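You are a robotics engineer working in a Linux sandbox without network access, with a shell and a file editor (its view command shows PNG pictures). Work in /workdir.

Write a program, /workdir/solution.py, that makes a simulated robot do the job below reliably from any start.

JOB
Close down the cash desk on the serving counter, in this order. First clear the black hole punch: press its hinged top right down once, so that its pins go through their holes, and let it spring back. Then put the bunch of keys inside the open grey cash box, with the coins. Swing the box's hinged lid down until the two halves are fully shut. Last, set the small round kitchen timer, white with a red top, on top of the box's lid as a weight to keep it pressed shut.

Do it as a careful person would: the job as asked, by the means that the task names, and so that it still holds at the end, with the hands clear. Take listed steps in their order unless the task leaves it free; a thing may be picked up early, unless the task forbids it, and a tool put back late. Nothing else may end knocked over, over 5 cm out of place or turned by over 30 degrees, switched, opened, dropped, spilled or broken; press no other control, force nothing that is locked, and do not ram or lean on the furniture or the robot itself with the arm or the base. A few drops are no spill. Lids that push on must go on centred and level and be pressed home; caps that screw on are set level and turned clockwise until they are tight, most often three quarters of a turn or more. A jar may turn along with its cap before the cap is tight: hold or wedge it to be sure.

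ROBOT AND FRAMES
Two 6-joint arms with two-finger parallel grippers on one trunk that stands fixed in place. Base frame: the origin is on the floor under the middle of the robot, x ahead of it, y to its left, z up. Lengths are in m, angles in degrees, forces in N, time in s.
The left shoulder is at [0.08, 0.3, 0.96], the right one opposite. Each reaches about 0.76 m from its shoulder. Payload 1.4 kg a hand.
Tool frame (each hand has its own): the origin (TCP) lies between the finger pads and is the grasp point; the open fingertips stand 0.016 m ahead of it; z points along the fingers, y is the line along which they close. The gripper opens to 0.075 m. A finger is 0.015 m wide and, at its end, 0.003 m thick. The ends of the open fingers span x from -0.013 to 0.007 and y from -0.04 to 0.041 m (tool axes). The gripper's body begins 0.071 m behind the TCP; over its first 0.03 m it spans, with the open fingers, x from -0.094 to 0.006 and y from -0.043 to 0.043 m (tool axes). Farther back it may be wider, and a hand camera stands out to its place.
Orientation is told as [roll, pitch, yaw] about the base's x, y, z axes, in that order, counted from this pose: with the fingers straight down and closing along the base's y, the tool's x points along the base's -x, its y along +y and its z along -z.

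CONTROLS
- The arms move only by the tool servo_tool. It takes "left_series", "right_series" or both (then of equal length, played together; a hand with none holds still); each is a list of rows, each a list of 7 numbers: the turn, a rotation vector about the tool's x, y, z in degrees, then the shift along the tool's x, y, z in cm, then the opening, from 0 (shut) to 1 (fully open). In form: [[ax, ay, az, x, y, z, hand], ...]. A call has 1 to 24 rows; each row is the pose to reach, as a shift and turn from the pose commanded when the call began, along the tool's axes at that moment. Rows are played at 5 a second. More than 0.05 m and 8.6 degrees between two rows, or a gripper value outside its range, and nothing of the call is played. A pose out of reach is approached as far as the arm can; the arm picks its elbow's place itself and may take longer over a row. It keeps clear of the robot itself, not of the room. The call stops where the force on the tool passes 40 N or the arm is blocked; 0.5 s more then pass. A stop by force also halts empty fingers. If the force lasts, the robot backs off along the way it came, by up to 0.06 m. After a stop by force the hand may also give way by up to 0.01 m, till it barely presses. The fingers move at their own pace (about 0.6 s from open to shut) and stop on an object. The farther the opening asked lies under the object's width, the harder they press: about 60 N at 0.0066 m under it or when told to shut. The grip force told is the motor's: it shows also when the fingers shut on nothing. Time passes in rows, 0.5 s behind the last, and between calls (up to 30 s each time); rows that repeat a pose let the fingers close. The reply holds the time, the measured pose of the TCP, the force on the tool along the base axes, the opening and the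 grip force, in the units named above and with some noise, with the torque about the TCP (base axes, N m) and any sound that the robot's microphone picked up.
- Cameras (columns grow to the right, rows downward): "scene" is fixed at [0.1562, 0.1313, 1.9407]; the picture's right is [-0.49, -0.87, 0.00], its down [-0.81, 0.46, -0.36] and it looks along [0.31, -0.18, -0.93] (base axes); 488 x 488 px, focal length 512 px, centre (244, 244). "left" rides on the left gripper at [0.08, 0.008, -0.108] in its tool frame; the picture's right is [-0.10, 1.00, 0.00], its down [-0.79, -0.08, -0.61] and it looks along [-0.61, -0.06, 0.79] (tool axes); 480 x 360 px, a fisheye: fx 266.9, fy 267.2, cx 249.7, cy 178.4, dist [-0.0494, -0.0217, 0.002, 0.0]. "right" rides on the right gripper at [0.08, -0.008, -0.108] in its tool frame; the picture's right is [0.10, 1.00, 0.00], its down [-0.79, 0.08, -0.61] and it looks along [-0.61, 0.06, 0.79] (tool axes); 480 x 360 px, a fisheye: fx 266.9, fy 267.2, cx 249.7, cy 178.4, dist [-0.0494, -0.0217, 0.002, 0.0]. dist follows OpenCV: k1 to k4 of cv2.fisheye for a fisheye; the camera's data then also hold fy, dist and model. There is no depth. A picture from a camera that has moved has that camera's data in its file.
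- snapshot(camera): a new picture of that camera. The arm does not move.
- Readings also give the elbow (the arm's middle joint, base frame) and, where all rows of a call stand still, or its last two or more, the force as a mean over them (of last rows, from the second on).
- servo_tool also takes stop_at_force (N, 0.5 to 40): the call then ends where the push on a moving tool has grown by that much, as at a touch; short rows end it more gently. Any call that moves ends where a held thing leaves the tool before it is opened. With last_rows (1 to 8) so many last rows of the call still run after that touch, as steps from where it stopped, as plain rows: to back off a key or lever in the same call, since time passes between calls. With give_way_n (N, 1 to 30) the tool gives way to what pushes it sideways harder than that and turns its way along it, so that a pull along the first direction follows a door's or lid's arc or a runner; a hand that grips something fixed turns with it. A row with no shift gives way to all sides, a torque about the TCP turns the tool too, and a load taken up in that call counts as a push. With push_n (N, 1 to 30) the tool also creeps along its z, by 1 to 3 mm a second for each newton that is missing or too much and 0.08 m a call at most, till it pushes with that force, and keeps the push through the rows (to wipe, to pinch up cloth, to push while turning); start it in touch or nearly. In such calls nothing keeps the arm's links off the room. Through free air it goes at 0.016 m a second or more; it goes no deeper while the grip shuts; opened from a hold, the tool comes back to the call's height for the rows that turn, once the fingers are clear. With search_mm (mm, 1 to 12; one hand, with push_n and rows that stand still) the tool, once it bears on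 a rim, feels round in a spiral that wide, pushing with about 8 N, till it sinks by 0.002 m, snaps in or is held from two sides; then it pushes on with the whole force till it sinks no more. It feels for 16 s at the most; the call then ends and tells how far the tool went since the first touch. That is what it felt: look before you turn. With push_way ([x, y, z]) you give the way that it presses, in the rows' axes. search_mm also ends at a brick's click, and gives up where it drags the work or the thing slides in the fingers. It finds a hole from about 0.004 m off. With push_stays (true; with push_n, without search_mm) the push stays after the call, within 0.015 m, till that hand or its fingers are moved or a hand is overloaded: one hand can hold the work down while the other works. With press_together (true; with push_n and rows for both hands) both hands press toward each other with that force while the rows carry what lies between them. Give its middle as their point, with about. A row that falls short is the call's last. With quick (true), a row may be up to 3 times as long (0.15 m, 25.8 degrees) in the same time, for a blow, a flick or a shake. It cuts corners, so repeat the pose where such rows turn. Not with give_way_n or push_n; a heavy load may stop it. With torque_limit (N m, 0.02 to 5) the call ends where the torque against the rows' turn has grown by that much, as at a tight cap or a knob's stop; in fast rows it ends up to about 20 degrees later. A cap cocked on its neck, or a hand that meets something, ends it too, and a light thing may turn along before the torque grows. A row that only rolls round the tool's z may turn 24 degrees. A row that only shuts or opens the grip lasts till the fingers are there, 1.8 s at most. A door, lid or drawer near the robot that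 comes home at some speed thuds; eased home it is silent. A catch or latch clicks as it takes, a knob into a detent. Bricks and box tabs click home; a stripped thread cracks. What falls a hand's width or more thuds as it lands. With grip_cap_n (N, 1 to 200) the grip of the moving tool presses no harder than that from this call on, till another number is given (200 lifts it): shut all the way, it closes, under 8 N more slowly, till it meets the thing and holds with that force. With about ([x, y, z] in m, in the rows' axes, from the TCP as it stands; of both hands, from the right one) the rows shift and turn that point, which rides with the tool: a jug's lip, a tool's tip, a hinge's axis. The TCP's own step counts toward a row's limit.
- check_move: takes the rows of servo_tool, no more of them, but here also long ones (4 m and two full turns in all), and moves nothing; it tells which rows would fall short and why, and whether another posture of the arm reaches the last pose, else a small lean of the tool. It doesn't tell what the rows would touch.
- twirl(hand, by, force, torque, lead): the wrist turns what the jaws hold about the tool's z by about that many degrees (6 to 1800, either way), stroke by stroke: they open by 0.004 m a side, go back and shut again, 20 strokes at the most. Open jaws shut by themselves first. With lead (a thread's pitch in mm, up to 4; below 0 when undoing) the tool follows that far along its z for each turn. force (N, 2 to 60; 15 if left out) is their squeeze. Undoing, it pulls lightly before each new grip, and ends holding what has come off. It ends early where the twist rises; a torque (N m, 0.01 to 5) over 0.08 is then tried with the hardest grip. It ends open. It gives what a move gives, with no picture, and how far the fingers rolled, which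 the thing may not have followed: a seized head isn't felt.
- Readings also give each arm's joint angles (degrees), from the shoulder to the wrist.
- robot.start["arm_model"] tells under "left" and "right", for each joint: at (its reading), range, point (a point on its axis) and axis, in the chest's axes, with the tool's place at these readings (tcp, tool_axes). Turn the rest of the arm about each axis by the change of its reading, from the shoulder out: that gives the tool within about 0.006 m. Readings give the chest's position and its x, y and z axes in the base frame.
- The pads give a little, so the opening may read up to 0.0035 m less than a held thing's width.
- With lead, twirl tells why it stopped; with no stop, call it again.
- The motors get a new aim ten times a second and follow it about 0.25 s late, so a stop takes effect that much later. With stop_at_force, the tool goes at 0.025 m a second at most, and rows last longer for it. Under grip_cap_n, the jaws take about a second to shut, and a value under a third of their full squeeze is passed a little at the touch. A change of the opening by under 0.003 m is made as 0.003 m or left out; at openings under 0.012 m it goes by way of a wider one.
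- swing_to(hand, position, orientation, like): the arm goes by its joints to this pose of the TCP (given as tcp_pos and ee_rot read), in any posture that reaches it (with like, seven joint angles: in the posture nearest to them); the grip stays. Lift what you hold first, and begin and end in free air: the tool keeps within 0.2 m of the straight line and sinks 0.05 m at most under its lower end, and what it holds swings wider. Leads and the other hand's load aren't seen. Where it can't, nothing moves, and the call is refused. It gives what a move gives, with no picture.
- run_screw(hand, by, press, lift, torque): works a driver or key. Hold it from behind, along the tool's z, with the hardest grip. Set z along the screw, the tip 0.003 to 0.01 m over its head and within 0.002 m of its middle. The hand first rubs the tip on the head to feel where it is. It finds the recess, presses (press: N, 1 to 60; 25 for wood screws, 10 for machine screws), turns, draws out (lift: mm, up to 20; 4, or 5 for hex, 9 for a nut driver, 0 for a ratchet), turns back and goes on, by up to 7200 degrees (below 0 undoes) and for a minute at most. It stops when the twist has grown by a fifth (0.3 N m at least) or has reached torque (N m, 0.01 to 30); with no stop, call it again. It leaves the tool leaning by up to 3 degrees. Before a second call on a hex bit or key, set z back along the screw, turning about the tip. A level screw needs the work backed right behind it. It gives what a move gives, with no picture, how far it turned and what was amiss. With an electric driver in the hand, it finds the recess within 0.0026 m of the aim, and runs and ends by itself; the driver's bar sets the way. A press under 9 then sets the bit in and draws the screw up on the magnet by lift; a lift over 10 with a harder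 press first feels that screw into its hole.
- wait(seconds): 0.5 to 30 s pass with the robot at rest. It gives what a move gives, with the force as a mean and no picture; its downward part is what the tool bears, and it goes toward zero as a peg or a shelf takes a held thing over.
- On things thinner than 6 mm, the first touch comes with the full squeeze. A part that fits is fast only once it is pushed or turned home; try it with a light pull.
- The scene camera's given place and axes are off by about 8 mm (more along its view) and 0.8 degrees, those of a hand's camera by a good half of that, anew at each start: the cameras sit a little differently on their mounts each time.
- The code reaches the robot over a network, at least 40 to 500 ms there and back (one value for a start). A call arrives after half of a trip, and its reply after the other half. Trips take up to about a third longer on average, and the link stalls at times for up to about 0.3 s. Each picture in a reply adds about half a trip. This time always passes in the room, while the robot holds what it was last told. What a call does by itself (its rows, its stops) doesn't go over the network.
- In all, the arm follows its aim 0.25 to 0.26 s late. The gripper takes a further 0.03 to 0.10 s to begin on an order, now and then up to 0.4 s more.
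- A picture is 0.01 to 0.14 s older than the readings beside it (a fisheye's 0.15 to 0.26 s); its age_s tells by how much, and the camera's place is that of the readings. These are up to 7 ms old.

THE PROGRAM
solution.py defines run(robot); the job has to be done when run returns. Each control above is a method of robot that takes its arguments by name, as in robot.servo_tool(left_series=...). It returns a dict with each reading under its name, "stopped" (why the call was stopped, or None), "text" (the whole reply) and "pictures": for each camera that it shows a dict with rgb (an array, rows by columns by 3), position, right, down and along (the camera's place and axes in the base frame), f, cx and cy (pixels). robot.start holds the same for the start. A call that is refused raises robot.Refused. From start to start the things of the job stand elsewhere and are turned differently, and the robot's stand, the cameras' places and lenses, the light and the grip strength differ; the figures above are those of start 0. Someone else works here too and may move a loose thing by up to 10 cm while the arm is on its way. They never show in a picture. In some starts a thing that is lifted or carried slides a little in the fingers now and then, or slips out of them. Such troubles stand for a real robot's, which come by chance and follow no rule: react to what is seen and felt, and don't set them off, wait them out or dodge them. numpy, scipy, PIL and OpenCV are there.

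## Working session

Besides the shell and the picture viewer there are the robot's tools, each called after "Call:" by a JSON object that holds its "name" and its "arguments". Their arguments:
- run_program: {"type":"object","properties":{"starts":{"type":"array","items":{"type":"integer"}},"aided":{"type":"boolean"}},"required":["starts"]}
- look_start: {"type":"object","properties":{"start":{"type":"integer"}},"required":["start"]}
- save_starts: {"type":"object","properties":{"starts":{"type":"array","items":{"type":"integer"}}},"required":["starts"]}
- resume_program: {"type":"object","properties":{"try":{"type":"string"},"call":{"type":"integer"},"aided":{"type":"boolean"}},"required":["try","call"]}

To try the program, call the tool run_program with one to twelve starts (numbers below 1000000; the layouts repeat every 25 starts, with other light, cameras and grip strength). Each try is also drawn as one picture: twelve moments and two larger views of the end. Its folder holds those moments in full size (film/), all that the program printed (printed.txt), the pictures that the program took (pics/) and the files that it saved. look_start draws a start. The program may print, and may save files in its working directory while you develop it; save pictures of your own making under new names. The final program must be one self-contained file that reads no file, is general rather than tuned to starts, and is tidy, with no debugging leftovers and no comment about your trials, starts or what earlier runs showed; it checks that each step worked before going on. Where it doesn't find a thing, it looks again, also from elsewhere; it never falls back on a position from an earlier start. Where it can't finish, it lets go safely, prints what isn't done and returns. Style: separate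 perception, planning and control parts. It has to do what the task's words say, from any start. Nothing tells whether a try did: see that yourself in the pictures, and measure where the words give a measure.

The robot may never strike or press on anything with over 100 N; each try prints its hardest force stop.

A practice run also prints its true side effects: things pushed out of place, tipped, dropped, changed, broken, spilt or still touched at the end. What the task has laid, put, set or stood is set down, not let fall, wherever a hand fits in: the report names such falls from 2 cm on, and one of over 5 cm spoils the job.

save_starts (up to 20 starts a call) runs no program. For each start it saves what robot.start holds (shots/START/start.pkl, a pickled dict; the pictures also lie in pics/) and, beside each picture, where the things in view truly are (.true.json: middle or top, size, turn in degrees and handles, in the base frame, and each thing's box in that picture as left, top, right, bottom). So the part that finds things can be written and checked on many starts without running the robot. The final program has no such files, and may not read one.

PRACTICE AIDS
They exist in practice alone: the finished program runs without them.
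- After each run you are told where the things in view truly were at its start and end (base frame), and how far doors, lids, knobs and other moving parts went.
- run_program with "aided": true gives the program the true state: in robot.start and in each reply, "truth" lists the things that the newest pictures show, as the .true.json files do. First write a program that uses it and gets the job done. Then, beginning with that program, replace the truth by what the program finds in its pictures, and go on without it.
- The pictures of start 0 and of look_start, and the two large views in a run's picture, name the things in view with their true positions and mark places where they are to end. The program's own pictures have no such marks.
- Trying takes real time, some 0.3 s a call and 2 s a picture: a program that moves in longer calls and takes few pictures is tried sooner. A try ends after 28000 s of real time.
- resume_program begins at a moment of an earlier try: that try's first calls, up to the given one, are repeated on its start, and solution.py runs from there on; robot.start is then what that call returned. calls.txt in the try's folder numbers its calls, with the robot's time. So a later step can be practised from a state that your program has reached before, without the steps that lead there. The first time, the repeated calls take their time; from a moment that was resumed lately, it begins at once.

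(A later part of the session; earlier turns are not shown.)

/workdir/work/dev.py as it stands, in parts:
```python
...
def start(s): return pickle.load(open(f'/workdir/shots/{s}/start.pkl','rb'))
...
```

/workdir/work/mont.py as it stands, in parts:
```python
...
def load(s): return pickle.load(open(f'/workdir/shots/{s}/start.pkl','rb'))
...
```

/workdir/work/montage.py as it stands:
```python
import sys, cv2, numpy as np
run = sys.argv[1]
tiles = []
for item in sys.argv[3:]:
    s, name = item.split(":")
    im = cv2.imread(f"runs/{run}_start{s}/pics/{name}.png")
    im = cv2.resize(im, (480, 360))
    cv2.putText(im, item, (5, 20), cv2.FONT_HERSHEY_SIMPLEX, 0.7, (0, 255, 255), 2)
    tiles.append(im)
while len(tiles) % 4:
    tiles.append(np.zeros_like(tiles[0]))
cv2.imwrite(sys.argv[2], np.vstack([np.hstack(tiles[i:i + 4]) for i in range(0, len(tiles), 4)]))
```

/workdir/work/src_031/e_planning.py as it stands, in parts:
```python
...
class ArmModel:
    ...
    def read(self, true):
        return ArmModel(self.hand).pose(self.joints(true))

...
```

View /workdir/work/m.png

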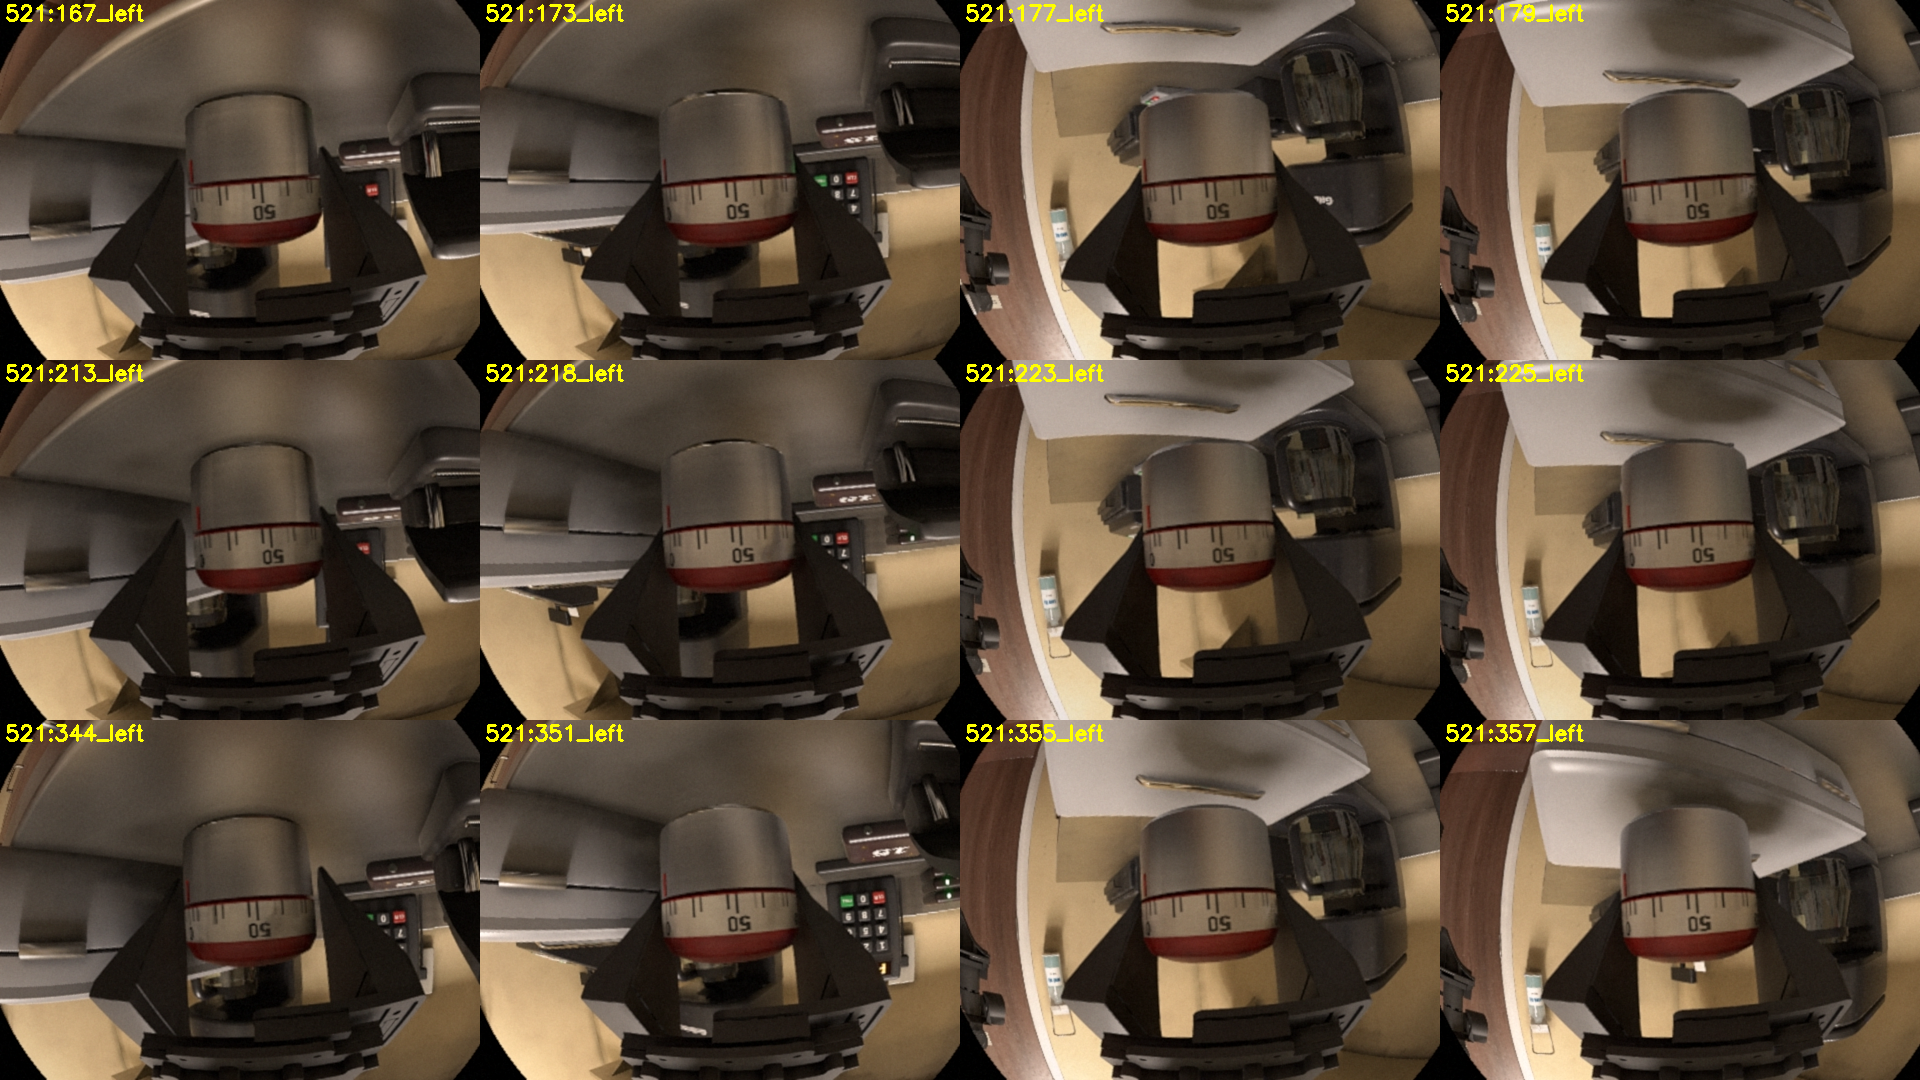

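```bash
cd /workdir && python3 - <<'E'
import json,glob,numpy as np
D='runs/040_start521/pics/'
print(open(D+'177_left.json').read())
for n in ['167','173','177','179','213','218','223','225','257','263','267','269','301','307','311','313','344','351','355','357']:
    j=json.load(open(D+n+'_left.json'))
    print(n, np.round(j['position'],4), np.round(j['along'],3), np.round(j['right'],3), j.get('age_s'))
E
cat src/e_planning.py
```

```text
{"position": [0.4899, 0.1274, 1.028], "right": [0.8666, 0.4987, -0.017], "down": [0.1131, -0.1631, 0.9801], "along": [0.486, -0.8513, -0.1978], "f": 266.9, "cx": 249.7, "cy": 178.4, "fy": 267.2, "dist": [-0.0494, -0.0217, 0.002, 0.0], "model": "fisheye", "age_s": 0.239}
167 [0.4303 0.1752 0.9158] [ 0.918 -0.372 -0.135] [0.387 0.917 0.1  ] 0.253
173 [0.4299 0.176  0.9463] [ 0.914 -0.374 -0.154] [0.391 0.915 0.098] 0.224
177 [0.4899 0.1274 1.028 ] [ 0.486 -0.851 -0.198] [ 0.867  0.499 -0.017] 0.239
179 [0.4916 0.1265 1.0376] [ 0.493 -0.855 -0.163] [0.867 0.498 0.007] 0.253
213 [0.4287 0.1629 0.9211] [ 0.94  -0.314 -0.135] [0.328 0.939 0.104] 0.254
218 [0.4275 0.1634 0.9502] [ 0.936 -0.316 -0.155] [0.334 0.938 0.099] 0.229
223 [0.4843 0.1265 1.0369] [ 0.532 -0.823 -0.199] [ 0.84   0.543 -0.001] 0.246
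225 [0.4859 0.1257 1.045 ] [ 0.538 -0.826 -0.168] [0.84  0.543 0.018] 0.234
257 [0.4358 0.1592 0.9225] [ 0.928 -0.327 -0.178] [0.348 0.931 0.105] 0.25
263 [0.436  0.1589 0.9538] [ 0.927 -0.328 -0.182] [0.35  0.931 0.105] 0.241
267 [0.4767 0.1241 1.0376] [ 0.503 -0.828 -0.248] [0.855 0.519 0.005] 0.247
269 [0.4785 0.1229 1.0456] [ 0.511 -0.832 -0.215] [0.855 0.519 0.026] 0.241
301 [0.4432 0.1634 0.9209] [ 0.903 -0.39  -0.179] [0.411 0.906 0.098] 0.236
307 [0.4436 0.1633 0.9504] [ 0.901 -0.387 -0.198] [0.411 0.906 0.097] 0.224
311 [0.4771 0.1259 1.0354] [ 0.486 -0.835 -0.257] [0.864 0.503 0.002] 0.232
313 [0.4792 0.1247 1.0435] [ 0.494 -0.84  -0.224] [0.864 0.502 0.024] 0.249
344 [0.4509 0.1694 0.9224] [ 0.872 -0.454 -0.184] [0.475 0.876 0.085] 0.239
351 [0.4506 0.1688 0.9565] [ 0.87  -0.455 -0.188] [0.476 0.875 0.084] 0.251
355 [0.4665 0.1195 1.0438] [ 0.526 -0.81  -0.26 ] [0.841 0.541 0.015] 0.256
357 [0.4685 0.1182 1.0428] [ 0.528 -0.811 -0.251] [0.841 0.541 0.02 ] 0.233


# ======================================================================================
# Planning
# ======================================================================================

SIDES = {"left": 1.0, "right": -1.0}
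SHOULDER_OUT, UPPER_ARM, FOREARM, WRIST_LINK = 0.02, 0.26395, 0.25224, 0.074
ELBOW_OFFSET = 13.76
WRIST_IN_TOOL = np.array([-0.0425, 0.0, -0.1667])
LEAST_BEND = 9.0
JOINT_LIMITS = np.array([[-102, 102], [-62, 117], [ELBOW_OFFSET + LEAST_BEND, 174],
                         [-87.5, 87.5], [-87.5, 87.5], [-117.5, 117.5]])
# Plans keep off the limits, so that there is room left to correct the arm's sag.
JOINT_RANGE = JOINT_LIMITS + np.c_[[1.5, 1.5, 9.0, 1.5, 1.5, 1.5], np.full(6, -1.5)]
JOINT_LEVERS = np.array([0.45, 0.4, 0.35, 0.25, 0.18, 0.1]) * np.pi / 180

# Balls that cover the hand behind its fingers: x, y, z in the tool frame and radius.
HAND_BALLS = np.array([(x, y, -0.085, 0.021) for x in (-0.08, -0.056, -0.032, -0.008) for y in (-0.03, 0.0, 0.03)]
                      + [(-0.0425, 0.0, z, 0.036) for z in (-0.115, -0.145)]
                      + [(x, 0.0, -0.125, 0.015) for x in (0.0, 0.02, 0.04, 0.06)]
                      + [(0.09, y, -0.114, 0.022) for y in (-0.008, 0.008)])
ARM_RADII = np.array([0.04] * 7 + [0.037] * 2 + [0.035] * 2)


def finger_points(width):
    """Points along the fingers' edges, by finger (+y first), from the tips on."""
    sections = np.stack([finger_corners(side, width) for side in (1, -1)], axis=1)
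    levels = [a + t * (b - a) for a, b in zip(sections, sections[1:]) for t in (0, 1 / 3, 2 / 3)]
    return np.concatenate(levels + [sections[-1]], axis=1)


@dataclass
class Block:
    """An obstacle: a box with rounded upright edges, or only the wall round it."""
    pose: Pose
    half: tuple
    radius: float = 0.0
    hollow: bool = False
    doubt: float = 0.0

    def distance(self, points):
        x, y, z = np.moveaxis(np.abs((points - self.pose.p) @ self.pose.R) - self.half, -1, 0)
        across = corner_distance(x + self.radius, y + self.radius) - self.radius
        return corner_distance(np.abs(across + 0.003) - 0.003 if self.hollow else across, z) - self.doubt


def corner_distance(a, b):
    return np.hypot(np.maximum(a, 0), np.maximum(b, 0)) + np.minimum(np.maximum(a, b), 0)


def slab(xs, ys, zs):
    bounds = np.array([xs, ys, zs], float)
    return Block(Pose(bounds.mean(1), np.eye(3)), np.diff(bounds)[:, 0] / 2)


def upright_block(pose, half, height, radius=0.011, hollow=False):
    return Block(pose @ standing(0, 0, height / 2), (*half, height / 2), radius, hollow)


class ArmModel:
    """An arm's kinematics and body, with what is known of the error of its readings."""

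    def __init__(self, hand, joint_error=np.zeros(6), shift=np.zeros(3)):
        self.hand = hand
        self.joint_error = joint_error
        self.base = np.array([0.06, 0.3 * SIDES[hand], 0.96]) + shift

    def true(self, read):
        return self.pose(ArmModel(self.hand).joints(read))

    def read(self, true):
        return ArmModel(self.hand).pose(self.joints(true))

    def bearing(self, point):
        return np.degrees(np.arctan2(point[..., 1] - self.base[1], point[..., 0] - self.base[0]))

    def joints(self, pose):
        wrist = pose.at(WRIST_IN_TOOL)
        pan = self.bearing(wrist)
        m = turn(2, -pan) @ pose.R @ FINGERS_DOWN
        pitch = np.arctan2(m[..., 0, 2], m[..., 2, 2]) + np.pi
        out = np.linalg.norm((wrist - self.base)[..., :2], axis=-1) - SHOULDER_OUT - WRIST_LINK * np.sin(pitch)
        up = wrist[..., 2] - self.base[2] - WRIST_LINK * np.cos(pitch)
        stretch = (out ** 2 + up ** 2 - UPPER_ARM ** 2 - FOREARM ** 2) / (2 * UPPER_ARM * FOREARM)
        bend = np.arccos(np.clip(stretch, -1, np.cos(np.radians(LEAST_BEND))))
        lift = np.arctan2(out, up) - np.arctan2(FOREARM * np.sin(bend), UPPER_ARM + FOREARM * np.cos(bend))
        elbow = bend + np.radians(ELBOW_OFFSET)
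        yaw, roll = np.arcsin(np.clip(-m[..., 1, 2], -1, 1)), np.arctan2(m[..., 1, 0], m[..., 1, 1])
        angles = np.stack([np.radians(pan), lift, elbow, pitch - lift - elbow, yaw, roll], -1)
        return np.degrees(angles) - self.joint_error

    def within_limits(self, pose):
        """The pose itself, or the one that the arm can take in its stead."""
        return self.pose(self.joints(pose).clip(*JOINT_LIMITS.T))

    def slack(self, pose):
        """By how many degrees the joints stay inside their ranges; below zero out of reach."""
        joints = self.joints(pose)
        return np.minimum(joints - JOINT_RANGE[:, 0], JOINT_RANGE[:, 1] - joints).min(-1)

    def _links(self, joints):
        pan, lift, elbow, pitch, yaw, roll = np.moveaxis(joints + self.joint_error, -1, 0)
        slants = lift, lift + elbow - ELBOW_OFFSET, lift + elbow + pitch
        upper, fore, last = (turn(2, pan) @ turn(1, slant) for slant in slants)
        middle = self.base + SHOULDER_OUT * turn(2, pan)[..., 0] + UPPER_ARM * upper[..., 2]
        wrist = middle + FOREARM * fore[..., 2] + WRIST_LINK * last[..., 2]
        axes = last @ FINGERS_DOWN @ turn(0, yaw) @ turn(2, roll) @ FINGERS_DOWN
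        balls = [middle + t * FOREARM * fore[..., 2] for t in np.linspace(0, 1, 7)]
        balls += [wrist - t * last[..., 2] for t in (0.037, 0.0)] + [wrist - t * last[..., 0] for t in (0.03, 0.06)]
        return Pose(wrist - axes @ WRIST_IN_TOOL, axes), np.stack(balls, -2)

    def pose(self, joints):
        return self._links(joints)[0]

    def balls(self, pose):
        """Centres and radii of balls that cover forearm and hand, less the fingers."""
        centres = np.concatenate([pose.apply(HAND_BALLS[:, :3]), self._links(self.joints(pose))[1]], -2)
        return centres, np.r_[HAND_BALLS[:, 3], ARM_RADII]

    def gaps(self, pose, width, blocks, touchable=(), load=None):
        """The gap between the arm and each obstacle. The fingers and their load may meet what is `touchable`."""
        body, radii = self.balls(pose)
        ends = finger_points(width).reshape(-1, 3)
        ends = pose.apply(ends if load is None else np.vstack([ends, load]))
        gaps = np.stack([(block.distance(body) - radii).min(-1) for block in (*blocks, *touchable)], -1)
        for i, block in enumerate(blocks):
            gaps[..., i] = np.minimum(gaps[..., i], block.distance(ends).min(-1))
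        return gaps


@dataclass
class Desk:
    """Where the things of the job are believed to be. All that lies behind them counts as taken."""
    box: Pose = None
    lid: float = LID_OPEN
    punch: Pose = None
    timer: Pose = None
    keys: Pose = None
    back: float = 0.5
    doubt: float = 0.0

    def extend(self):
        """Move the back of the free room behind every thing that has been seen."""
        shapes = ((self.box, np.vstack([part.points for part in box_parts(self.lid)[0]])),
                  (self.punch, PUNCH_BASE.points), (self.timer, TIMER.points), (self.keys, circle(0.04, 0.0)))
        for pose, points in shapes:
            if pose is not None:
                self.back = max(self.back, pose.apply(points)[:, 0].max() + 0.03)

    def over_box(self, pose, inset):
        """Whether a thing's middle is at least `inset` inside the box's outline."""
        return pose is not None and bool(np.all(np.abs(self.box.inverse().at(pose.p)[:2]) < BOX_HALF - inset))

    def timer_on_lid(self):
        """Whether the timer stands on the shut lid, and not on its handle."""
        on_top = self.lid == 0.0 and self.over_box(self.timer, 0.015)
        return on_top and abs(self.box.inverse().at(self.timer.p)[1]) > 0.03

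    def lid_block(self, angle):
        return upright_block(self.box @ lid_pose(angle), BOX_HALF, LID_THICK)

    def _named(self):
        blocks = {"counter": slab((0.0, 2), (-2, 2), (0, COUNTER_Z)),
                  "back": slab((self.back, 2), (-2, 2), (0, 2)),
                  "robot": slab((-1, 0.14), (-0.1, 0.1), (0, 2))}
        if self.box is None:
            blocks["unknown"] = slab((0.34, 2), (-2, 2), (0, COUNTER_Z + 0.24))
        else:
            blocks["walls"] = upright_block(self.box, BOX_HALF, BOX_RIM_Z, hollow=True)
            blocks["lid"] = self.lid_block(self.lid)
            blocks["handle"] = upright_block(self.box @ lid_pose(self.lid), HANDLE_HALF, LID_THICK + 0.011, 0.004)
        if self.punch is not None:
            blocks["punch"] = upright_block(self.punch, (0.051, 0.0545), 0.074)
        if self.timer is not None:
            blocks["timer"] = upright_block(self.timer, (TIMER_RADIUS,) * 2, TIMER_HEIGHT, TIMER_RADIUS)
        return blocks

    def blocks(self, *without):
        return [block for name, block in self._named().items() if name not in without]

    def in_transit(self):
        """Obstacles on a long way: there the hand also keeps above small things, wherever they are."""
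        small_things = slab((0.0, 2), (-2, 2), (0, COUNTER_Z + 0.055))
        return [replace(block, doubt=self.doubt) for block in self.blocks()] + [small_things]

    def only(self, *names):
        return [block for name, block in self._named().items() if name in names]


def joint_path(corners, count):
    """`count` joint vectors along each leg between the corners (batch, corner, joint)."""
    t = np.linspace(0, 1, count + 1)[1:, None]
    legs = corners[..., :-1, None, :] + t * np.diff(corners, axis=-2)[..., None, :]
    return legs.reshape(*corners.shape[:-2], -1, 6)


def joint_length(corners):
    return np.linalg.norm(np.diff(corners, axis=-2) * JOINT_LEVERS, axis=-1).sum(-1)


def plan_route(arm, start, goal, width, blocks, load=None):
    """Joint corners of a way through free air, or None.

    Near its ends it may pass each obstacle as closely as they do. A load is carried as low as
    it can be, and not out over the counter's front edge.
    """
    wanted, front = (0.03, -1.0) if load is None else (0.025, min(start.p[0], goal.p[0]) - 0.015)
    ends = stack([start, goal])
    first, last = arm.joints(ends)
    gap_first, gap_last = arm.gaps(ends, width, blocks, load=load)

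    def rate(corners):
        """What each way lacks in room, and its cost."""
        poses = arm.pose(joint_path(corners, 18))
        allowed = np.minimum(gap_first + 0.25 * np.linalg.norm(poses.p - start.p, axis=-1, keepdims=True),
                             gap_last + 0.25 * np.linalg.norm(poses.p - goal.p, axis=-1, keepdims=True))
        lacking = np.minimum(allowed - 0.003, wanted) - arm.gaps(poses, width, blocks, load=load)
        lacking = np.maximum(lacking.max(-1), front - poses.p[..., 0]).clip(0).max(-1)
        height = 0.0 if load is None else poses.p[..., 2].max(-1)
        return lacking, joint_length(corners) + 2 * height + 30 * lacking + (lacking > 0)

    def scattered(corners, scale):
        noise = RNG.normal(size=corners[:, 1:-1].shape) * [12, 14, 14, 20, 15, 20]
        noise *= RNG.uniform(0.2, 1.0, (len(corners), 1, 1))
        middle = (corners[:, 1:-1] + scale * noise).clip(JOINT_RANGE[:, 0] + 3, JOINT_RANGE[:, 1] - 3)
        return np.concatenate([corners[:, :1], middle, corners[:, -1:]], axis=1)

    if rate(np.array([first, last]))[0] == 0:
        return np.array([first, last])
    for vias in (1, 2, 3, 3) if load is None else (2, 3, 3):
        share = np.pad(np.sort(RNG.random((1500, vias)), axis=1), ((0, 0), (1, 1)), constant_values=(0, 1))
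        ways = first + share[..., None] * (last - first)
        ways[:, 1:-1] += [0, -8, -4, 0, 0, 0]
        ways = scattered(ways, 1.5)
        tight = arm.gaps(arm.pose(ways[:, 1:-1]), width, blocks, load=load).min((1, 2)) < wanted
        ways = ways[np.argsort(joint_length(ways) + 10 * tight)[:150]]
        for generation in range(14):
            lacking, cost = rate(ways)
            best = np.argsort(cost)[:6]
            if lacking[best[0]] == 0 and (load is None or generation == 13):
                return ways[best[0]]
            ways = np.concatenate([ways[best], scattered(np.repeat(ways[best], 8, axis=0), 0.6 * 0.87 ** generation)])
    return None
```

```bash
cd /workdir && cat work/debug.py work/build.sh work/x_short.py work/final.py; ls work
```

```text
import pickle, copy
np.set_printoptions(precision=1, suppress=True, linewidth=200)
VIEWS, LINES, CLOCK, MOVES = [], [], [0], []
def log(*a):
    line = " ".join(f"{x:.4g}" if isinstance(x, float) else str(x) for x in a)
    LINES.append(f"[{CLOCK[0]}] " + line)
    if not line.startswith("  "): print(LINES[-1])
def watch(job):
    class Spy:
        def __init__(s, r): s.r = r; s.start = r.start; s.Refused = r.Refused
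        def __getattr__(s, n):
            def f(**k):
                CLOCK[0] += 1; r = getattr(s.r, n)(**k)
                if r.get("stopped"): log("STOPPED", r["stopped"])
                for l in r.get("text", "").splitlines():
                    if l.startswith("heard") or "reach" in l or "short" in l: log(l)
                if n == "snapshot":
                    c = k["camera"]; a = job.arms.get(c)
                    VIEWS.append(dict(n=CLOCK[0], cam=c, pic=r["pictures"][c], truth=r.get("truth"), fix=(np.zeros(3), np.eye(3)) if job.scene_fix is None else (job.scene_fix.p, job.scene_fix.R),
                        desk={k: (v.p, v.R) if isinstance(v, Pose) else v for k, v in vars(job.desk).items()},
                        arms={h: dict(read=(a.reading.p, a.reading.R), err=a.model.joint_error, base=a.model.base, width=a.width,
                                      mount=(a.mount.p, a.mount.R), told=(a.told_mount.p, a.told_mount.R)) for h, a in job.arms.items()}))
                return r
            return f
    def spy_play(arm):
        play = arm.play
        def f(aims, *a, **k):
            first = arm.aim; ok = play(aims, *a, **k)
            MOVES.append(dict(n=CLOCK[0], hand=arm.hand, first=(first.p, first.R), aims=[(q.p, q.R) for q in aims], read=(arm.reading.p, arm.reading.R),
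                              force=arm.force, width=arm.width, ok=ok, joints=arm.reply[arm.hand + "_joint angles"]))
            return ok
        arm.play = f
    for a in job.arms.values(): spy_play(a)
    job.robot = Spy(job.robot)
    for a in job.arms.values(): a.robot = job.robot
def dump(job):
    pickle.dump(MOVES, open("moves.pkl", "wb")); pickle.dump(VIEWS, open("views.pkl", "wb")); open("log.txt", "w").write("\n".join(LINES) + "\n")
cd /workdir; cat src/*.py work/debug.py $1 > solution.py; python3 -c "import ast;ast.parse(open('solution.py').read())"; python3 -m pyflakes solution.py 2>/dev/null | head


def run(robot):
    job = Job(robot); watch(job)
    try:
        for step in (job.get_ready, job.clear_punch, job.stow_keys):
            log("  STEP", step.__name__)
            if not attempt(job, step): print("FAILED", step.__name__); return
    finally:
        dump(job)
import glob,re,ast,sys
s=''.join(open(f).read() for f in sorted(glob.glob('/workdir/src/*.py')))
s=''.join(l for l in s.splitlines(True) if not re.match(r'\s*log\(',l) and '# DEBUG' not in l and l.strip()!='watch(job)')
i=s.index('    try:\n        for index, (step, _)')
body=s[i:].split('\n')[1:]
body=body[:body.index('    finally:')]
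s=s[:i]+'\n'.join(l[4:] for l in body)+'\n'
t=ast.parse(s); open('/workdir/solution.py','w').write(s)
names=[n.id for n in ast.walk(t) if isinstance(n,ast.Name) and isinstance(n.ctx,ast.Load)]+[n.attr for n in ast.walk(t) if isinstance(n,ast.Attribute) and isinstance(n.ctx,ast.Load)]
for n in ast.walk(t):
    if isinstance(n,(ast.FunctionDef,ast.ClassDef)):
        if n.name not in names and not n.name.startswith('__'): print('unused',n.name)
    if isinstance(n,ast.FunctionDef):
        loads={m.id for m in ast.walk(n) if isinstance(m,ast.Name) and isinstance(m.ctx,ast.Load)}
        for v in {m.id for m in ast.walk(n) if isinstance(m,ast.Name) and isinstance(m.ctx,ast.Store)}|{a.arg for a in n.args.args}:
            if v not in loads and v not in('_','self'): print('unused local',n.name,v)
    if isinstance(n,ast.Name) and isinstance(n.ctx,ast.Store) and n.id.isupper() and n.id not in names: print('unused const',n.id)
    if isinstance(n,ast.Attribute) and isinstance(n.ctx,ast.Store) and n.attr not in names: print('unused attr',n.attr)
    if isinstance(n,(ast.Import,ast.ImportFrom)):
        for a in n.names:
            if (a.asname or a.name) not in names: print('unused import',a.name)
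print(len(s.splitlines()),'lines; over 130:',sum(len(l)>130 for l in s.splitlines()),'over 120:',sum(len(l)>120 for l in s.splitlines()))
a.png
an_err.py
an_err2.py
an_err3.py
b.png
base.py
base1.txt
base2.txt
boxref.pkl
boxset.py
build.sh
bundle.py
cal_box.py
cal_box2.py
cal_fing.py
cal_keys.py
cal_keys2.py
cal_punch.py
cal_timer.py
calref.pkl
calref2.pkl
calset.py
cam.py
cand0.pkl
cand1.pkl
d_find_old.txt
debug.py
dev.py
e1.py
e2.py
e3.py
e4.py
ed.py
err.pkl
final.py
hand1.py
hand2.py
keep_014.py
keep_018.py
keep_024.py
keep_026_final.py
keep_029_final.py
keysin.py
m.png
m0.png
m025.png
m1.png
m2.png
m213.png
m216.png
m3.png
m4.png
mk_flick.py
mont.py
montage.py
o1.txt
o2.txt
ov.py
punchsum.sh
punchview.pkl
s1.txt
s2.txt
sheet.py
src_031
t_248.py
t_257.py
t_back.py
t_box.py
t_box2.py
t_box3.py
t_box4.py
t_box5.py
t_box6.py
t_cal.py
t_held.py
t_held2.py
t_k.py
t_k2.py
t_k3.py
t_k4.py
t_kin.py
t_lag.py
t_later.py
t_lid.py
t_lidstate.py
t_mount.py
t_mount2.py
t_moves.py
t_path.py
t_plan.py
t_punch.py
t_rest.py
t_routes.py
t_scene.py
t_view.py
x_blind.py
x_keys.py
x_short.py
```

```bash
cd /workdir && cp solution.py work/keep_040_final.py && mkdir -p work/src_040 && cp src/*.py work/src_040/ && cat > solution.py <<'E'
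import numpy as np
def show(r):
    print(r["clock"], r["left_tcp_pos"], r["left_ee_rot"], r["left_joint angles"], r["left_contact_force"], r["left_wrist_torque"], r["left_width"])
def run(robot):
    show(robot.start)
    for i in range(30):
        r = robot.snapshot(camera="left")
        try: show(r)
        except Exception as e: print(r["pictures"]["left"]["position"], r["pictures"]["left"]["along"], r["text"][:100])
    for i in range(12):
        show(robot.wait(seconds=0.5))
E
```

```text
(no output)
```

Call:
{"name": "resume_program", "arguments": {"try": "040_start521", "call": 147}}

```text
start 521: the program ran to its end; ended at 319 s after 42 calls; force stops 0; side effects: kitchen timer is still touched; kitchen timer/top is still touched; picture: runs/041_start521/film.png
truly, at the start (base frame, m): hole punch lever middle [0.56, 0.26, 0.938], turned to -0.0 degrees (shut 0.0, open 16.0); bunch of keys middle [0.502, -0.221, 0.883], turned -58.0 degrees; cash box top [0.568, -0.035, 0.884], turned 8.0 degrees; cash box lid middle [0.549, 0.094, 1.014], turned to 105.0 degrees (shut 0.0, open 105.0); kitchen timer middle [0.543, 0.127, 0.897], turned -57.0 degrees; hole punch middle [0.57, 0.26, 0.899], turned -90.0 degrees; dial middle [0.543, 0.127, 0.928], turned to 0.0 degrees (shut 0.0, open 355.0); coin middle [0.5, -0.076, 0.885], turned 113.0 degrees; coin middle [0.549, -0.065, 0.885], turned 72.0 degrees; coin middle [0.489, -0.027, 0.885], turned -48.0 degrees; card reader cancel key middle [0.69, -0.411, 0.905], slid to -0.0 (shut 0.0, open 0.002); cash box middle [0.568, -0.035, 0.906], turned 8.0 degrees; coin middle [0.538, -0.016, 0.885], turned -88.0 degrees; coin middle [0.598, -0.054, 0.885], turned 32.0 degrees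; guest pager middle [0.72, 0.35, 0.89], turned -90.0 degrees; card reader enter key middle [0.685, -0.443, 0.905], slid to -0.0 (shut 0.0, open 0.002)
truly, at the end (base frame, m): hole punch lever middle [0.56, 0.26, 0.938], turned to -0.0 degrees (shut 0.0, open 16.0); cash box lid middle [0.568, -0.037, 0.956], turned to -0.0 degrees (shut 0.0, open 105.0); kitchen timer middle [0.528, 0.024, 0.998], turned -94.0 degrees; dial middle [0.53, 0.024, 1.028], turned to 0.1 degrees (shut 0.0, open 355.0); coin middle [0.538, -0.013, 0.885], turned -88.0 degrees; cash box middle [0.568, -0.035, 0.906], turned 8.0 degrees; coin middle [0.587, -0.005, 0.885], turned -128.0 degrees; hole punch middle [0.57, 0.26, 0.899], turned -90.0 degrees; guest pager middle [0.72, 0.21, 0.89], turned -90.0 degrees; coffee machine switch middle [0.775, -0.158, 0.898], turned to -7.0 degrees (shut -7.0, open 7.0); coffee jug middle [0.832, -0.1, 0.986], turned 180.0 degrees; pager three key middle [0.892, 0.147, 1.014], slid to -0.0 (shut 0.0, open 0.004); pager six key middle [0.892, 0.147, 0.988], slid to -0.0 (shut 0.0, open 0.004); pager nine key middle [0.892, 0.147, 0.962], slid to -0.0 (shut 0.0, open 0.004); pager call key middle [0.892, 0.147, 0.936], slid to -0.0 (shut 0.0, open 0.004); pager two key middle [0.892, 0.175, 1.014], slid to -0.0 (shut 0.0, open 0.004)
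truly, parts that move: hole punch lever turns from 0 (shut) to 16 (open) degrees: -0 at the start, -0 to 16 on the way, -0 at the end; cash box lid turns from 0 (shut) to 105 (open) degrees: 105 at the start, -0 to 105 on the way, -0 at the end; dial turns from 0 (shut) to 355 (open) degrees: 0 at the start, 0 to 0.1 on the way, 0.1 at the end; card reader cancel key slides from 0 (shut) to 2 (open) mm: -0 at the start, -0 to -0 on the way, -0 at the end; card reader enter key slides from 0 (shut) to 2 (open) mm: -0 at the start, -0 to -0 on the way, -0 at the end; card reader five key slides from 0 (shut) to 2 (open) mm: -0 at the start, -0 to -0 on the way, -0 at the end; coffee machine switch turns from -7 (shut) to 7 (open) degrees: -7 at the start, -7 to -7 on the way, -7 at the end; butter lid turns from 0 (shut) to 95 (open) degrees: -0 at the start, -0 to -0 on the way, -0 at the end
0.1667] taken
[0.4918 0.1265 1.0359] [ 0.4921 -0.8544 -0.1667] taken
[0.4918 0.1265 1.0359] [ 0.4921 -0.8544 -0.1667] taken
[0.4918 0.1265 1.0359] [ 0.4921 -0.8544 -0.1667] taken
[0.4917 0.1265 1.0359] [ 0.4921 -0.8544 -0.1667] taken
[0.4917 0.1265 1.0359] [ 0.4921 -0.8545 -0.1667] taken
[0.4917 0.1265 1.0359] [ 0.4921 -0.8545 -0.1667] taken
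[0.4917 0.1265 1.0359] [ 0.4921 -0.8545 -0.1667] taken
[0.4917 0.1265 1.0359] [ 0.4921 -0.8545 -0.1667] taken
[0.4917 0.1265 1.0359] [ 0.492  -0.8545 -0.1667] taken
[0.4917 0.1265 1.0359] [ 0.492  -0.8545 -0.1667] taken
[0.4917 0.1265 1.0359] [ 0.492  -0.8545 -0.1667] taken
[0.4917 0.1265 1.0359] [ 0.492  -0.8545 -0.1667] taken
[0.4917 0.1265 1.0359] [ 0.492  -0.8545 -0.1667] taken
[0.4917 0.1264 1.0359] [ 0.492  -0.8545 -0.1667] taken
[0.4917 0.1264 1.0359] [ 0.492  -0.8545 -0.1667] taken
306.2 [0.5575, 0.0122, 1.0117] [-4.7, -42.5, -52.8] [25.2, 56.6, 0.0, 19.4, 66.7, 67.4, -21.7] [5.3, -2.1, -0.3] [0.05, 0.15, 0.07] 0.0608
307.4 [0.5575, 0.0121, 1.0117] [-4.7, -42.5, -52.8] [25.2, 56.6, 0.0, 19.5, 66.7, 67.4, -21.7] [5.1, -3.1, -0.6] [0.09, 0.16, 0.09] 0.0608
308.5 [0.5574, 0.0121, 1.0117] [-4.7, -42.5, -52.8] [25.2, 56.6, 0.0, 19.5, 66.7, 67.4, -21.7] [5.2, -2.4, -0.4] [0.04, 0.16, 0.05] 0.0608
309.7 [0.5574, 0.0121, 1.0118] [-4.7, -42.5, -52.8] [25.2, 56.6, 0.0, 19.5, 66.7, 67.4, -21.7] [4.8, -2.3, -1.6] [0.04, 0.17, 0.06] 0.0608
310.8 [0.5574, 0.0121, 1.0118] [-4.7, -42.5, -52.8] [25.2, 56.6, 0.0, 19.5, 66.7, 67.4, -21.7] [5.7, -2.3, -0.8] [0.07, 0.14, 0.05] 0.0608
312.0 [0.5573, 0.0121, 1.0118] [-4.7, -42.5, -52.8] [25.2, 56.6, 0.0, 19.5, 66.7, 67.4, -21.7] [5.2, -2.9, -1.4] [0.06, 0.18, 0.07] 0.0608
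313.1 [0.5573, 0.0121, 1.0119] [-4.7, -42.5, -52.8] [25.2, 56.5, 0.0, 19.5, 66.6, 67.4, -21.7] [4.7, -1.5, -1.4] [0.07, 0.12, 0.04] 0.0608
314.3 [0.5573, 0.0121, 1.0119] [-4.7, -42.5, -52.8] [25.2, 56.5, 0.0, 19.6, 66.6, 67.4, -21.7] [5.1, -2.7, -0.5] [0.09, 0.16, 0.05] 0.0608
315.4 [0.5573, 0.012, 1.012] [-4.7, -42.5, -52.8] [25.2, 56.5, 0.0, 19.6, 66.6, 67.3, -21.7] [4.8, -2.2, -1.2] [0.08, 0.15, 0.04] 0.0608
316.6 [0.5572, 0.012, 1.012] [-4.7, -42.5, -52.8] [25.2, 56.5, 0.0, 19.6, 66.6, 67.3, -21.7] [5.5, -1.8, -1.6] [0.07, 0.15, 0.06] 0.0608
317.7 [0.5572, 0.012, 1.012] [-4.7, -42.5, -52.8] [25.2, 56.5, 0.0, 19.6, 66.6, 67.3, -21.7] [5.1, -3.0, -1.4] [0.08, 0.12, 0.04] 0.0608
318.9 [0.5572, 0.012, 1.0121] [-4.7, -42.5, -52.8] [25.2, 56.5, 0.0, 19.6, 66.6, 67.3, -21.7] [5.0, -2.5, -1.1] [0.07, 0.15, 0.02] 0.0608
```

```bash
cd /workdir && cp work/keep_040_final.py solution.py; head -20 runs/041_start521/printed.txt; ls runs/041_start521/pics | head -30; n=$(ls runs/041_start521/pics/*_left.png | head -12 | xargs -n1 basename | sed 's/.png//; s/^/521:/'); python3 work/montage.py 041 work/m.png $n; python3 -c "
import cv2; im=cv2.imread('work/m.png'); cv2.imwrite('work/m.png', cv2.resize(im,None,fx=0.7,fy=0.7))"
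```

```text
298.1 [0.5554, 0.0133, 1.0024] [-5.7, -41.0, -52.0] [25.1, 57.7, 0.0, 19.0, 67.8, 67.4, -21.7] [7.0, -3.9, -1.5] [0.11, 0.21, 0.06] 0.0608
[0.4897 0.1275 1.0279] [ 0.4862 -0.8512 -0.1979] taken
[0.4895 0.1276 1.031 ] [ 0.4875 -0.8518 -0.1916] taken
[0.4901 0.1274 1.0376] [ 0.4916 -0.8538 -0.1714] taken
[0.4911 0.127  1.0374] [ 0.4923 -0.8541 -0.1678] taken
[0.4911 0.127  1.0374] [ 0.4923 -0.8542 -0.1675] taken
[0.4912 0.1269 1.0374] [ 0.4924 -0.8543 -0.1669] taken
[0.4912 0.1267 1.0374] [ 0.4924 -0.8545 -0.1659] taken
[0.4914 0.1266 1.0375] [ 0.4925 -0.8546 -0.1649] taken
[0.4917 0.1265 1.0375] [ 0.4929 -0.8544 -0.1644] taken
[0.4919 0.1264 1.0375] [ 0.4931 -0.8545 -0.1635] taken
[0.4919 0.1264 1.0376] [ 0.4931 -0.8547 -0.1622] taken
[0.4919 0.1265 1.0366] [ 0.4926 -0.8545 -0.1646] taken
[0.4917 0.1265 1.0358] [ 0.4921 -0.8544 -0.1671] taken
[0.4918 0.1265 1.0358] [ 0.4922 -0.8544 -0.1667] taken
[0.4918 0.1265 1.0359] [ 0.4922 -0.8544 -0.1667] taken
[0.4918 0.1265 1.0359] [ 0.4921 -0.8544 -0.1667] taken
[0.4918 0.1265 1.0359] [ 0.4921 -0.8544 -0.1667] taken
[0.4918 0.1265 1.0359] [ 0.4921 -0.8544 -0.1667] taken
[0.4917 0.1265 1.0359] [ 0.4921 -0.8544 -0.1667] taken
178_left.json
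178_left.png
179_left.json
179_left.png
181_left.json
181_left.png
182_left.json
182_left.png
183_left.json
183_left.png
184_left.json
184_left.png
185_left.json
185_left.png
186_left.json
186_left.png
187_left.json
187_left.png
188_left.json
188_left.png
189_left.json
189_left.png
190_left.json
190_left.png
191_left.json
191_left.png
192_left.json
192_left.png
193_left.json
193_left.png
```

View /workdir/work/m.png

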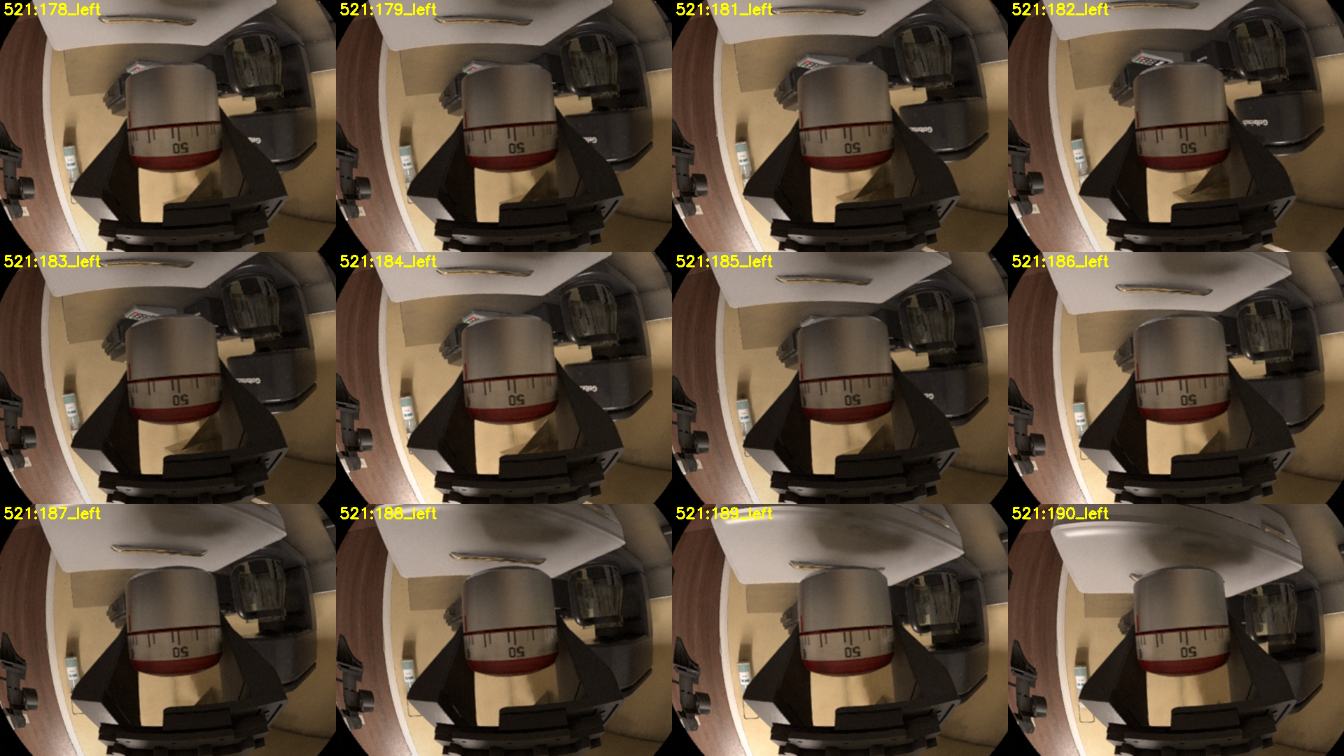

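```bash
cd /workdir && n=$(ls runs/041_start521/pics/*_left.png | tail -n +11 | head -16| xargs -n1 basename | sed 's/.png//; s/^/521:/'); python3 work/montage.py 041 work/m.png $n; python3 -c "
import cv2; im=cv2.imread('work/m.png'); cv2.imwrite('work/m.png', cv2.resize(im,None,fx=0.55,fy=0.55))"; cat work/dev.py; sed -n 145,165p runs/041_start521/calls.txt
```

```text
import sys,pickle,json,glob,time,os
import numpy as np, cv2
sys.path.insert(0,'/workdir/work')
def loadsrc(g,upto='z'):
    for f in sorted(glob.glob('/workdir/src/*.py')):
        if os.path.basename(f)[0]<=upto: exec(compile(open(f).read(),f,'exec'),g)
def start(s): return pickle.load(open(f'/workdir/shots/{s}/start.pkl','rb'))
def things(lst):
    o={'coins':[]}
    for t in lst:
        if t['name']=='coin': o['coins'].append(t['centre'])
        elif 'centre' in t: o[t['name']]=t
    return o
def true(s): return things(json.load(open(f'/workdir/shots/{s}/pics/000_scene.true.json'))['things'])
def log(n): return pickle.load(open(glob.glob(f'/workdir/runs/{n:03d}_*/log.pkl')[0],'rb'))
def dots(view,pts,k=2,im=None,col=(0,255,0),gamma=1.0):
    if im is None: im=cv2.resize((255*(view.rgb/255.)**gamma).astype(np.uint8),None,fx=k,fy=k,interpolation=cv2.INTER_CUBIC)
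    for u in view.project(np.asarray(pts,float).reshape(-1,3)):
        x,y=((u+0.5)*k-0.5).round().astype(int)
        im[max(y,0):max(y+2,0),max(x,0):max(x+2,0)]=col
    return im
def show(ims,cols,name='a'):
    h=max(i.shape[0] for i in ims); w=max(i.shape[1] for i in ims); o=[]
    for i in ims:
        c=np.zeros((h,w,3),np.uint8); c[:i.shape[0],:i.shape[1]]=i if i.ndim==3 else i[...,None]; o.append(c)
    while len(o)%cols: o.append(0*o[0])
    cv2.imwrite(f'/workdir/work/{name}.png',np.vstack([np.hstack(o[i:i+cols]) for i in range(0,len(o),cols)])[...,::-1])
def rundir(n,s=None): return glob.glob(f'/workdir/runs/{n:03d}_start{"*" if s is None else s}')[0]
def views(n,s=None): return pickle.load(open(rundir(n,s)+'/views.pkl','rb'))
def rebuild(g,V):
    """View (masked, posed as in the program), tool, desk"""
    Pose=g['Pose']; v=g['View'](V['pic']); d=g['Desk'](**{k:(Pose(*x) if isinstance(x,tuple) else x) for k,x in V['desk'].items()})
    ms={}
    for h,a in V['arms'].items():
        m=g['ArmModel'](h,a['err']); m.base=a['base']; ms[h]=m
    if V['cam']=='scene':
        v.pose=Pose(*V['fix'])@v.pose
        for h,a in V['arms'].items():
            t=ms[h].true(Pose(*a['read'])); v.cover([s.moved(t) for s in g['hand_solids'](a['width'])],3); v.cover_balls(*ms[h].balls(t))
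        return v,None,d
    a=V['arms'][V['cam']]; t=ms[V['cam']].true(v.pose@Pose(*a['told']).inverse()); v.pose=t@Pose(*a['mount'])
    v.cover([s.moved(t) for s in g['hand_solids'](a['width'])],4)
    return v,t,d
def log(*a): pass
145 293.4 s servo_tool
146 295.6 s servo_tool
147 298.1 s servo_tool
148 298.2 s snapshot
149 298.5 s snapshot
150 298.7 s snapshot
151 298.9 s snapshot
152 299.2 s snapshot
153 299.4 s snapshot
154 299.6 s snapshot
155 299.9 s snapshot
156 300.1 s snapshot
157 300.3 s snapshot
158 300.6 s snapshot
159 300.9 s snapshot
160 301.1 s snapshot
161 301.4 s snapshot
162 301.6 s snapshot
163 301.8 s snapshot
164 302.1 s snapshot
165 302.3 s snapshot
```

View /workdir/work/m.png

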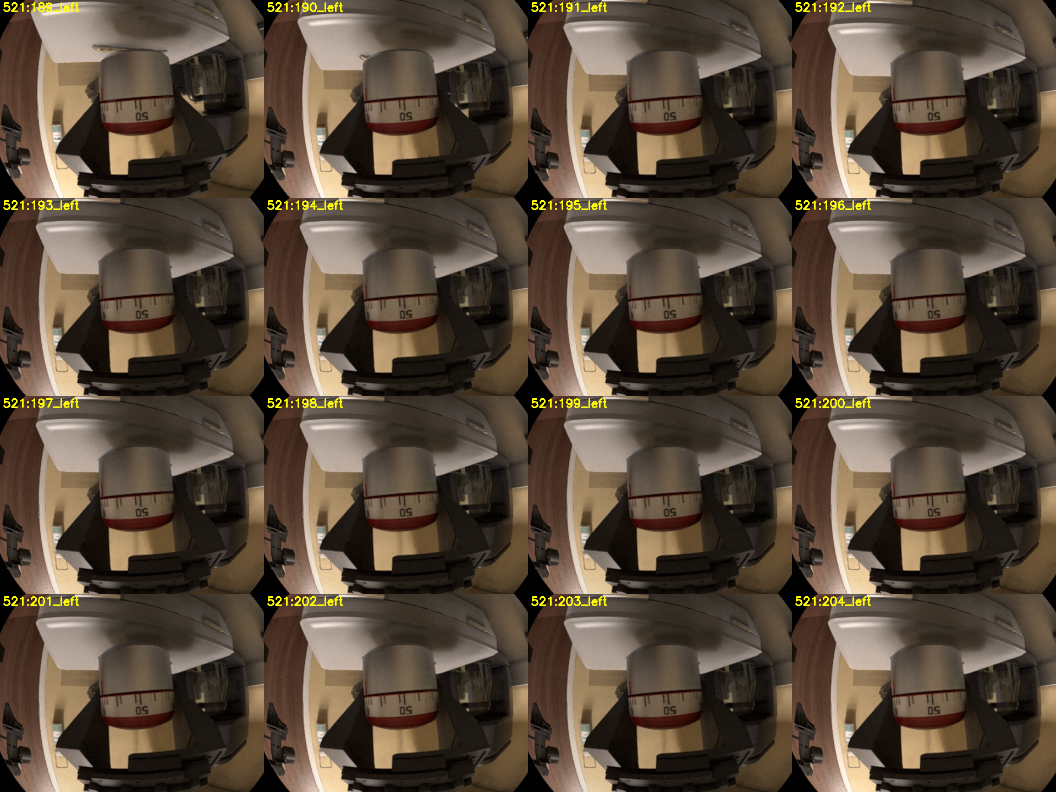

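```bash
cd /workdir && cat > solution.py <<'E'
import numpy as np
def run(robot):
    print(robot.start["text"])
    for i in range(14):
        r = robot.snapshot(camera="left" if i % 3 else "scene")
        t = [x for x in r.get("truth", []) if x["name"] == "kitchen timer"]
        p = list(r["pictures"].values())[0]
        print(i, p["position"], [x.get("centre") for x in t], [k for k in r if k not in ("pictures", "truth")] if i == 0 else "")
    print(robot.wait(seconds=0.5)["text"])
E
```

```text
(no output)
```

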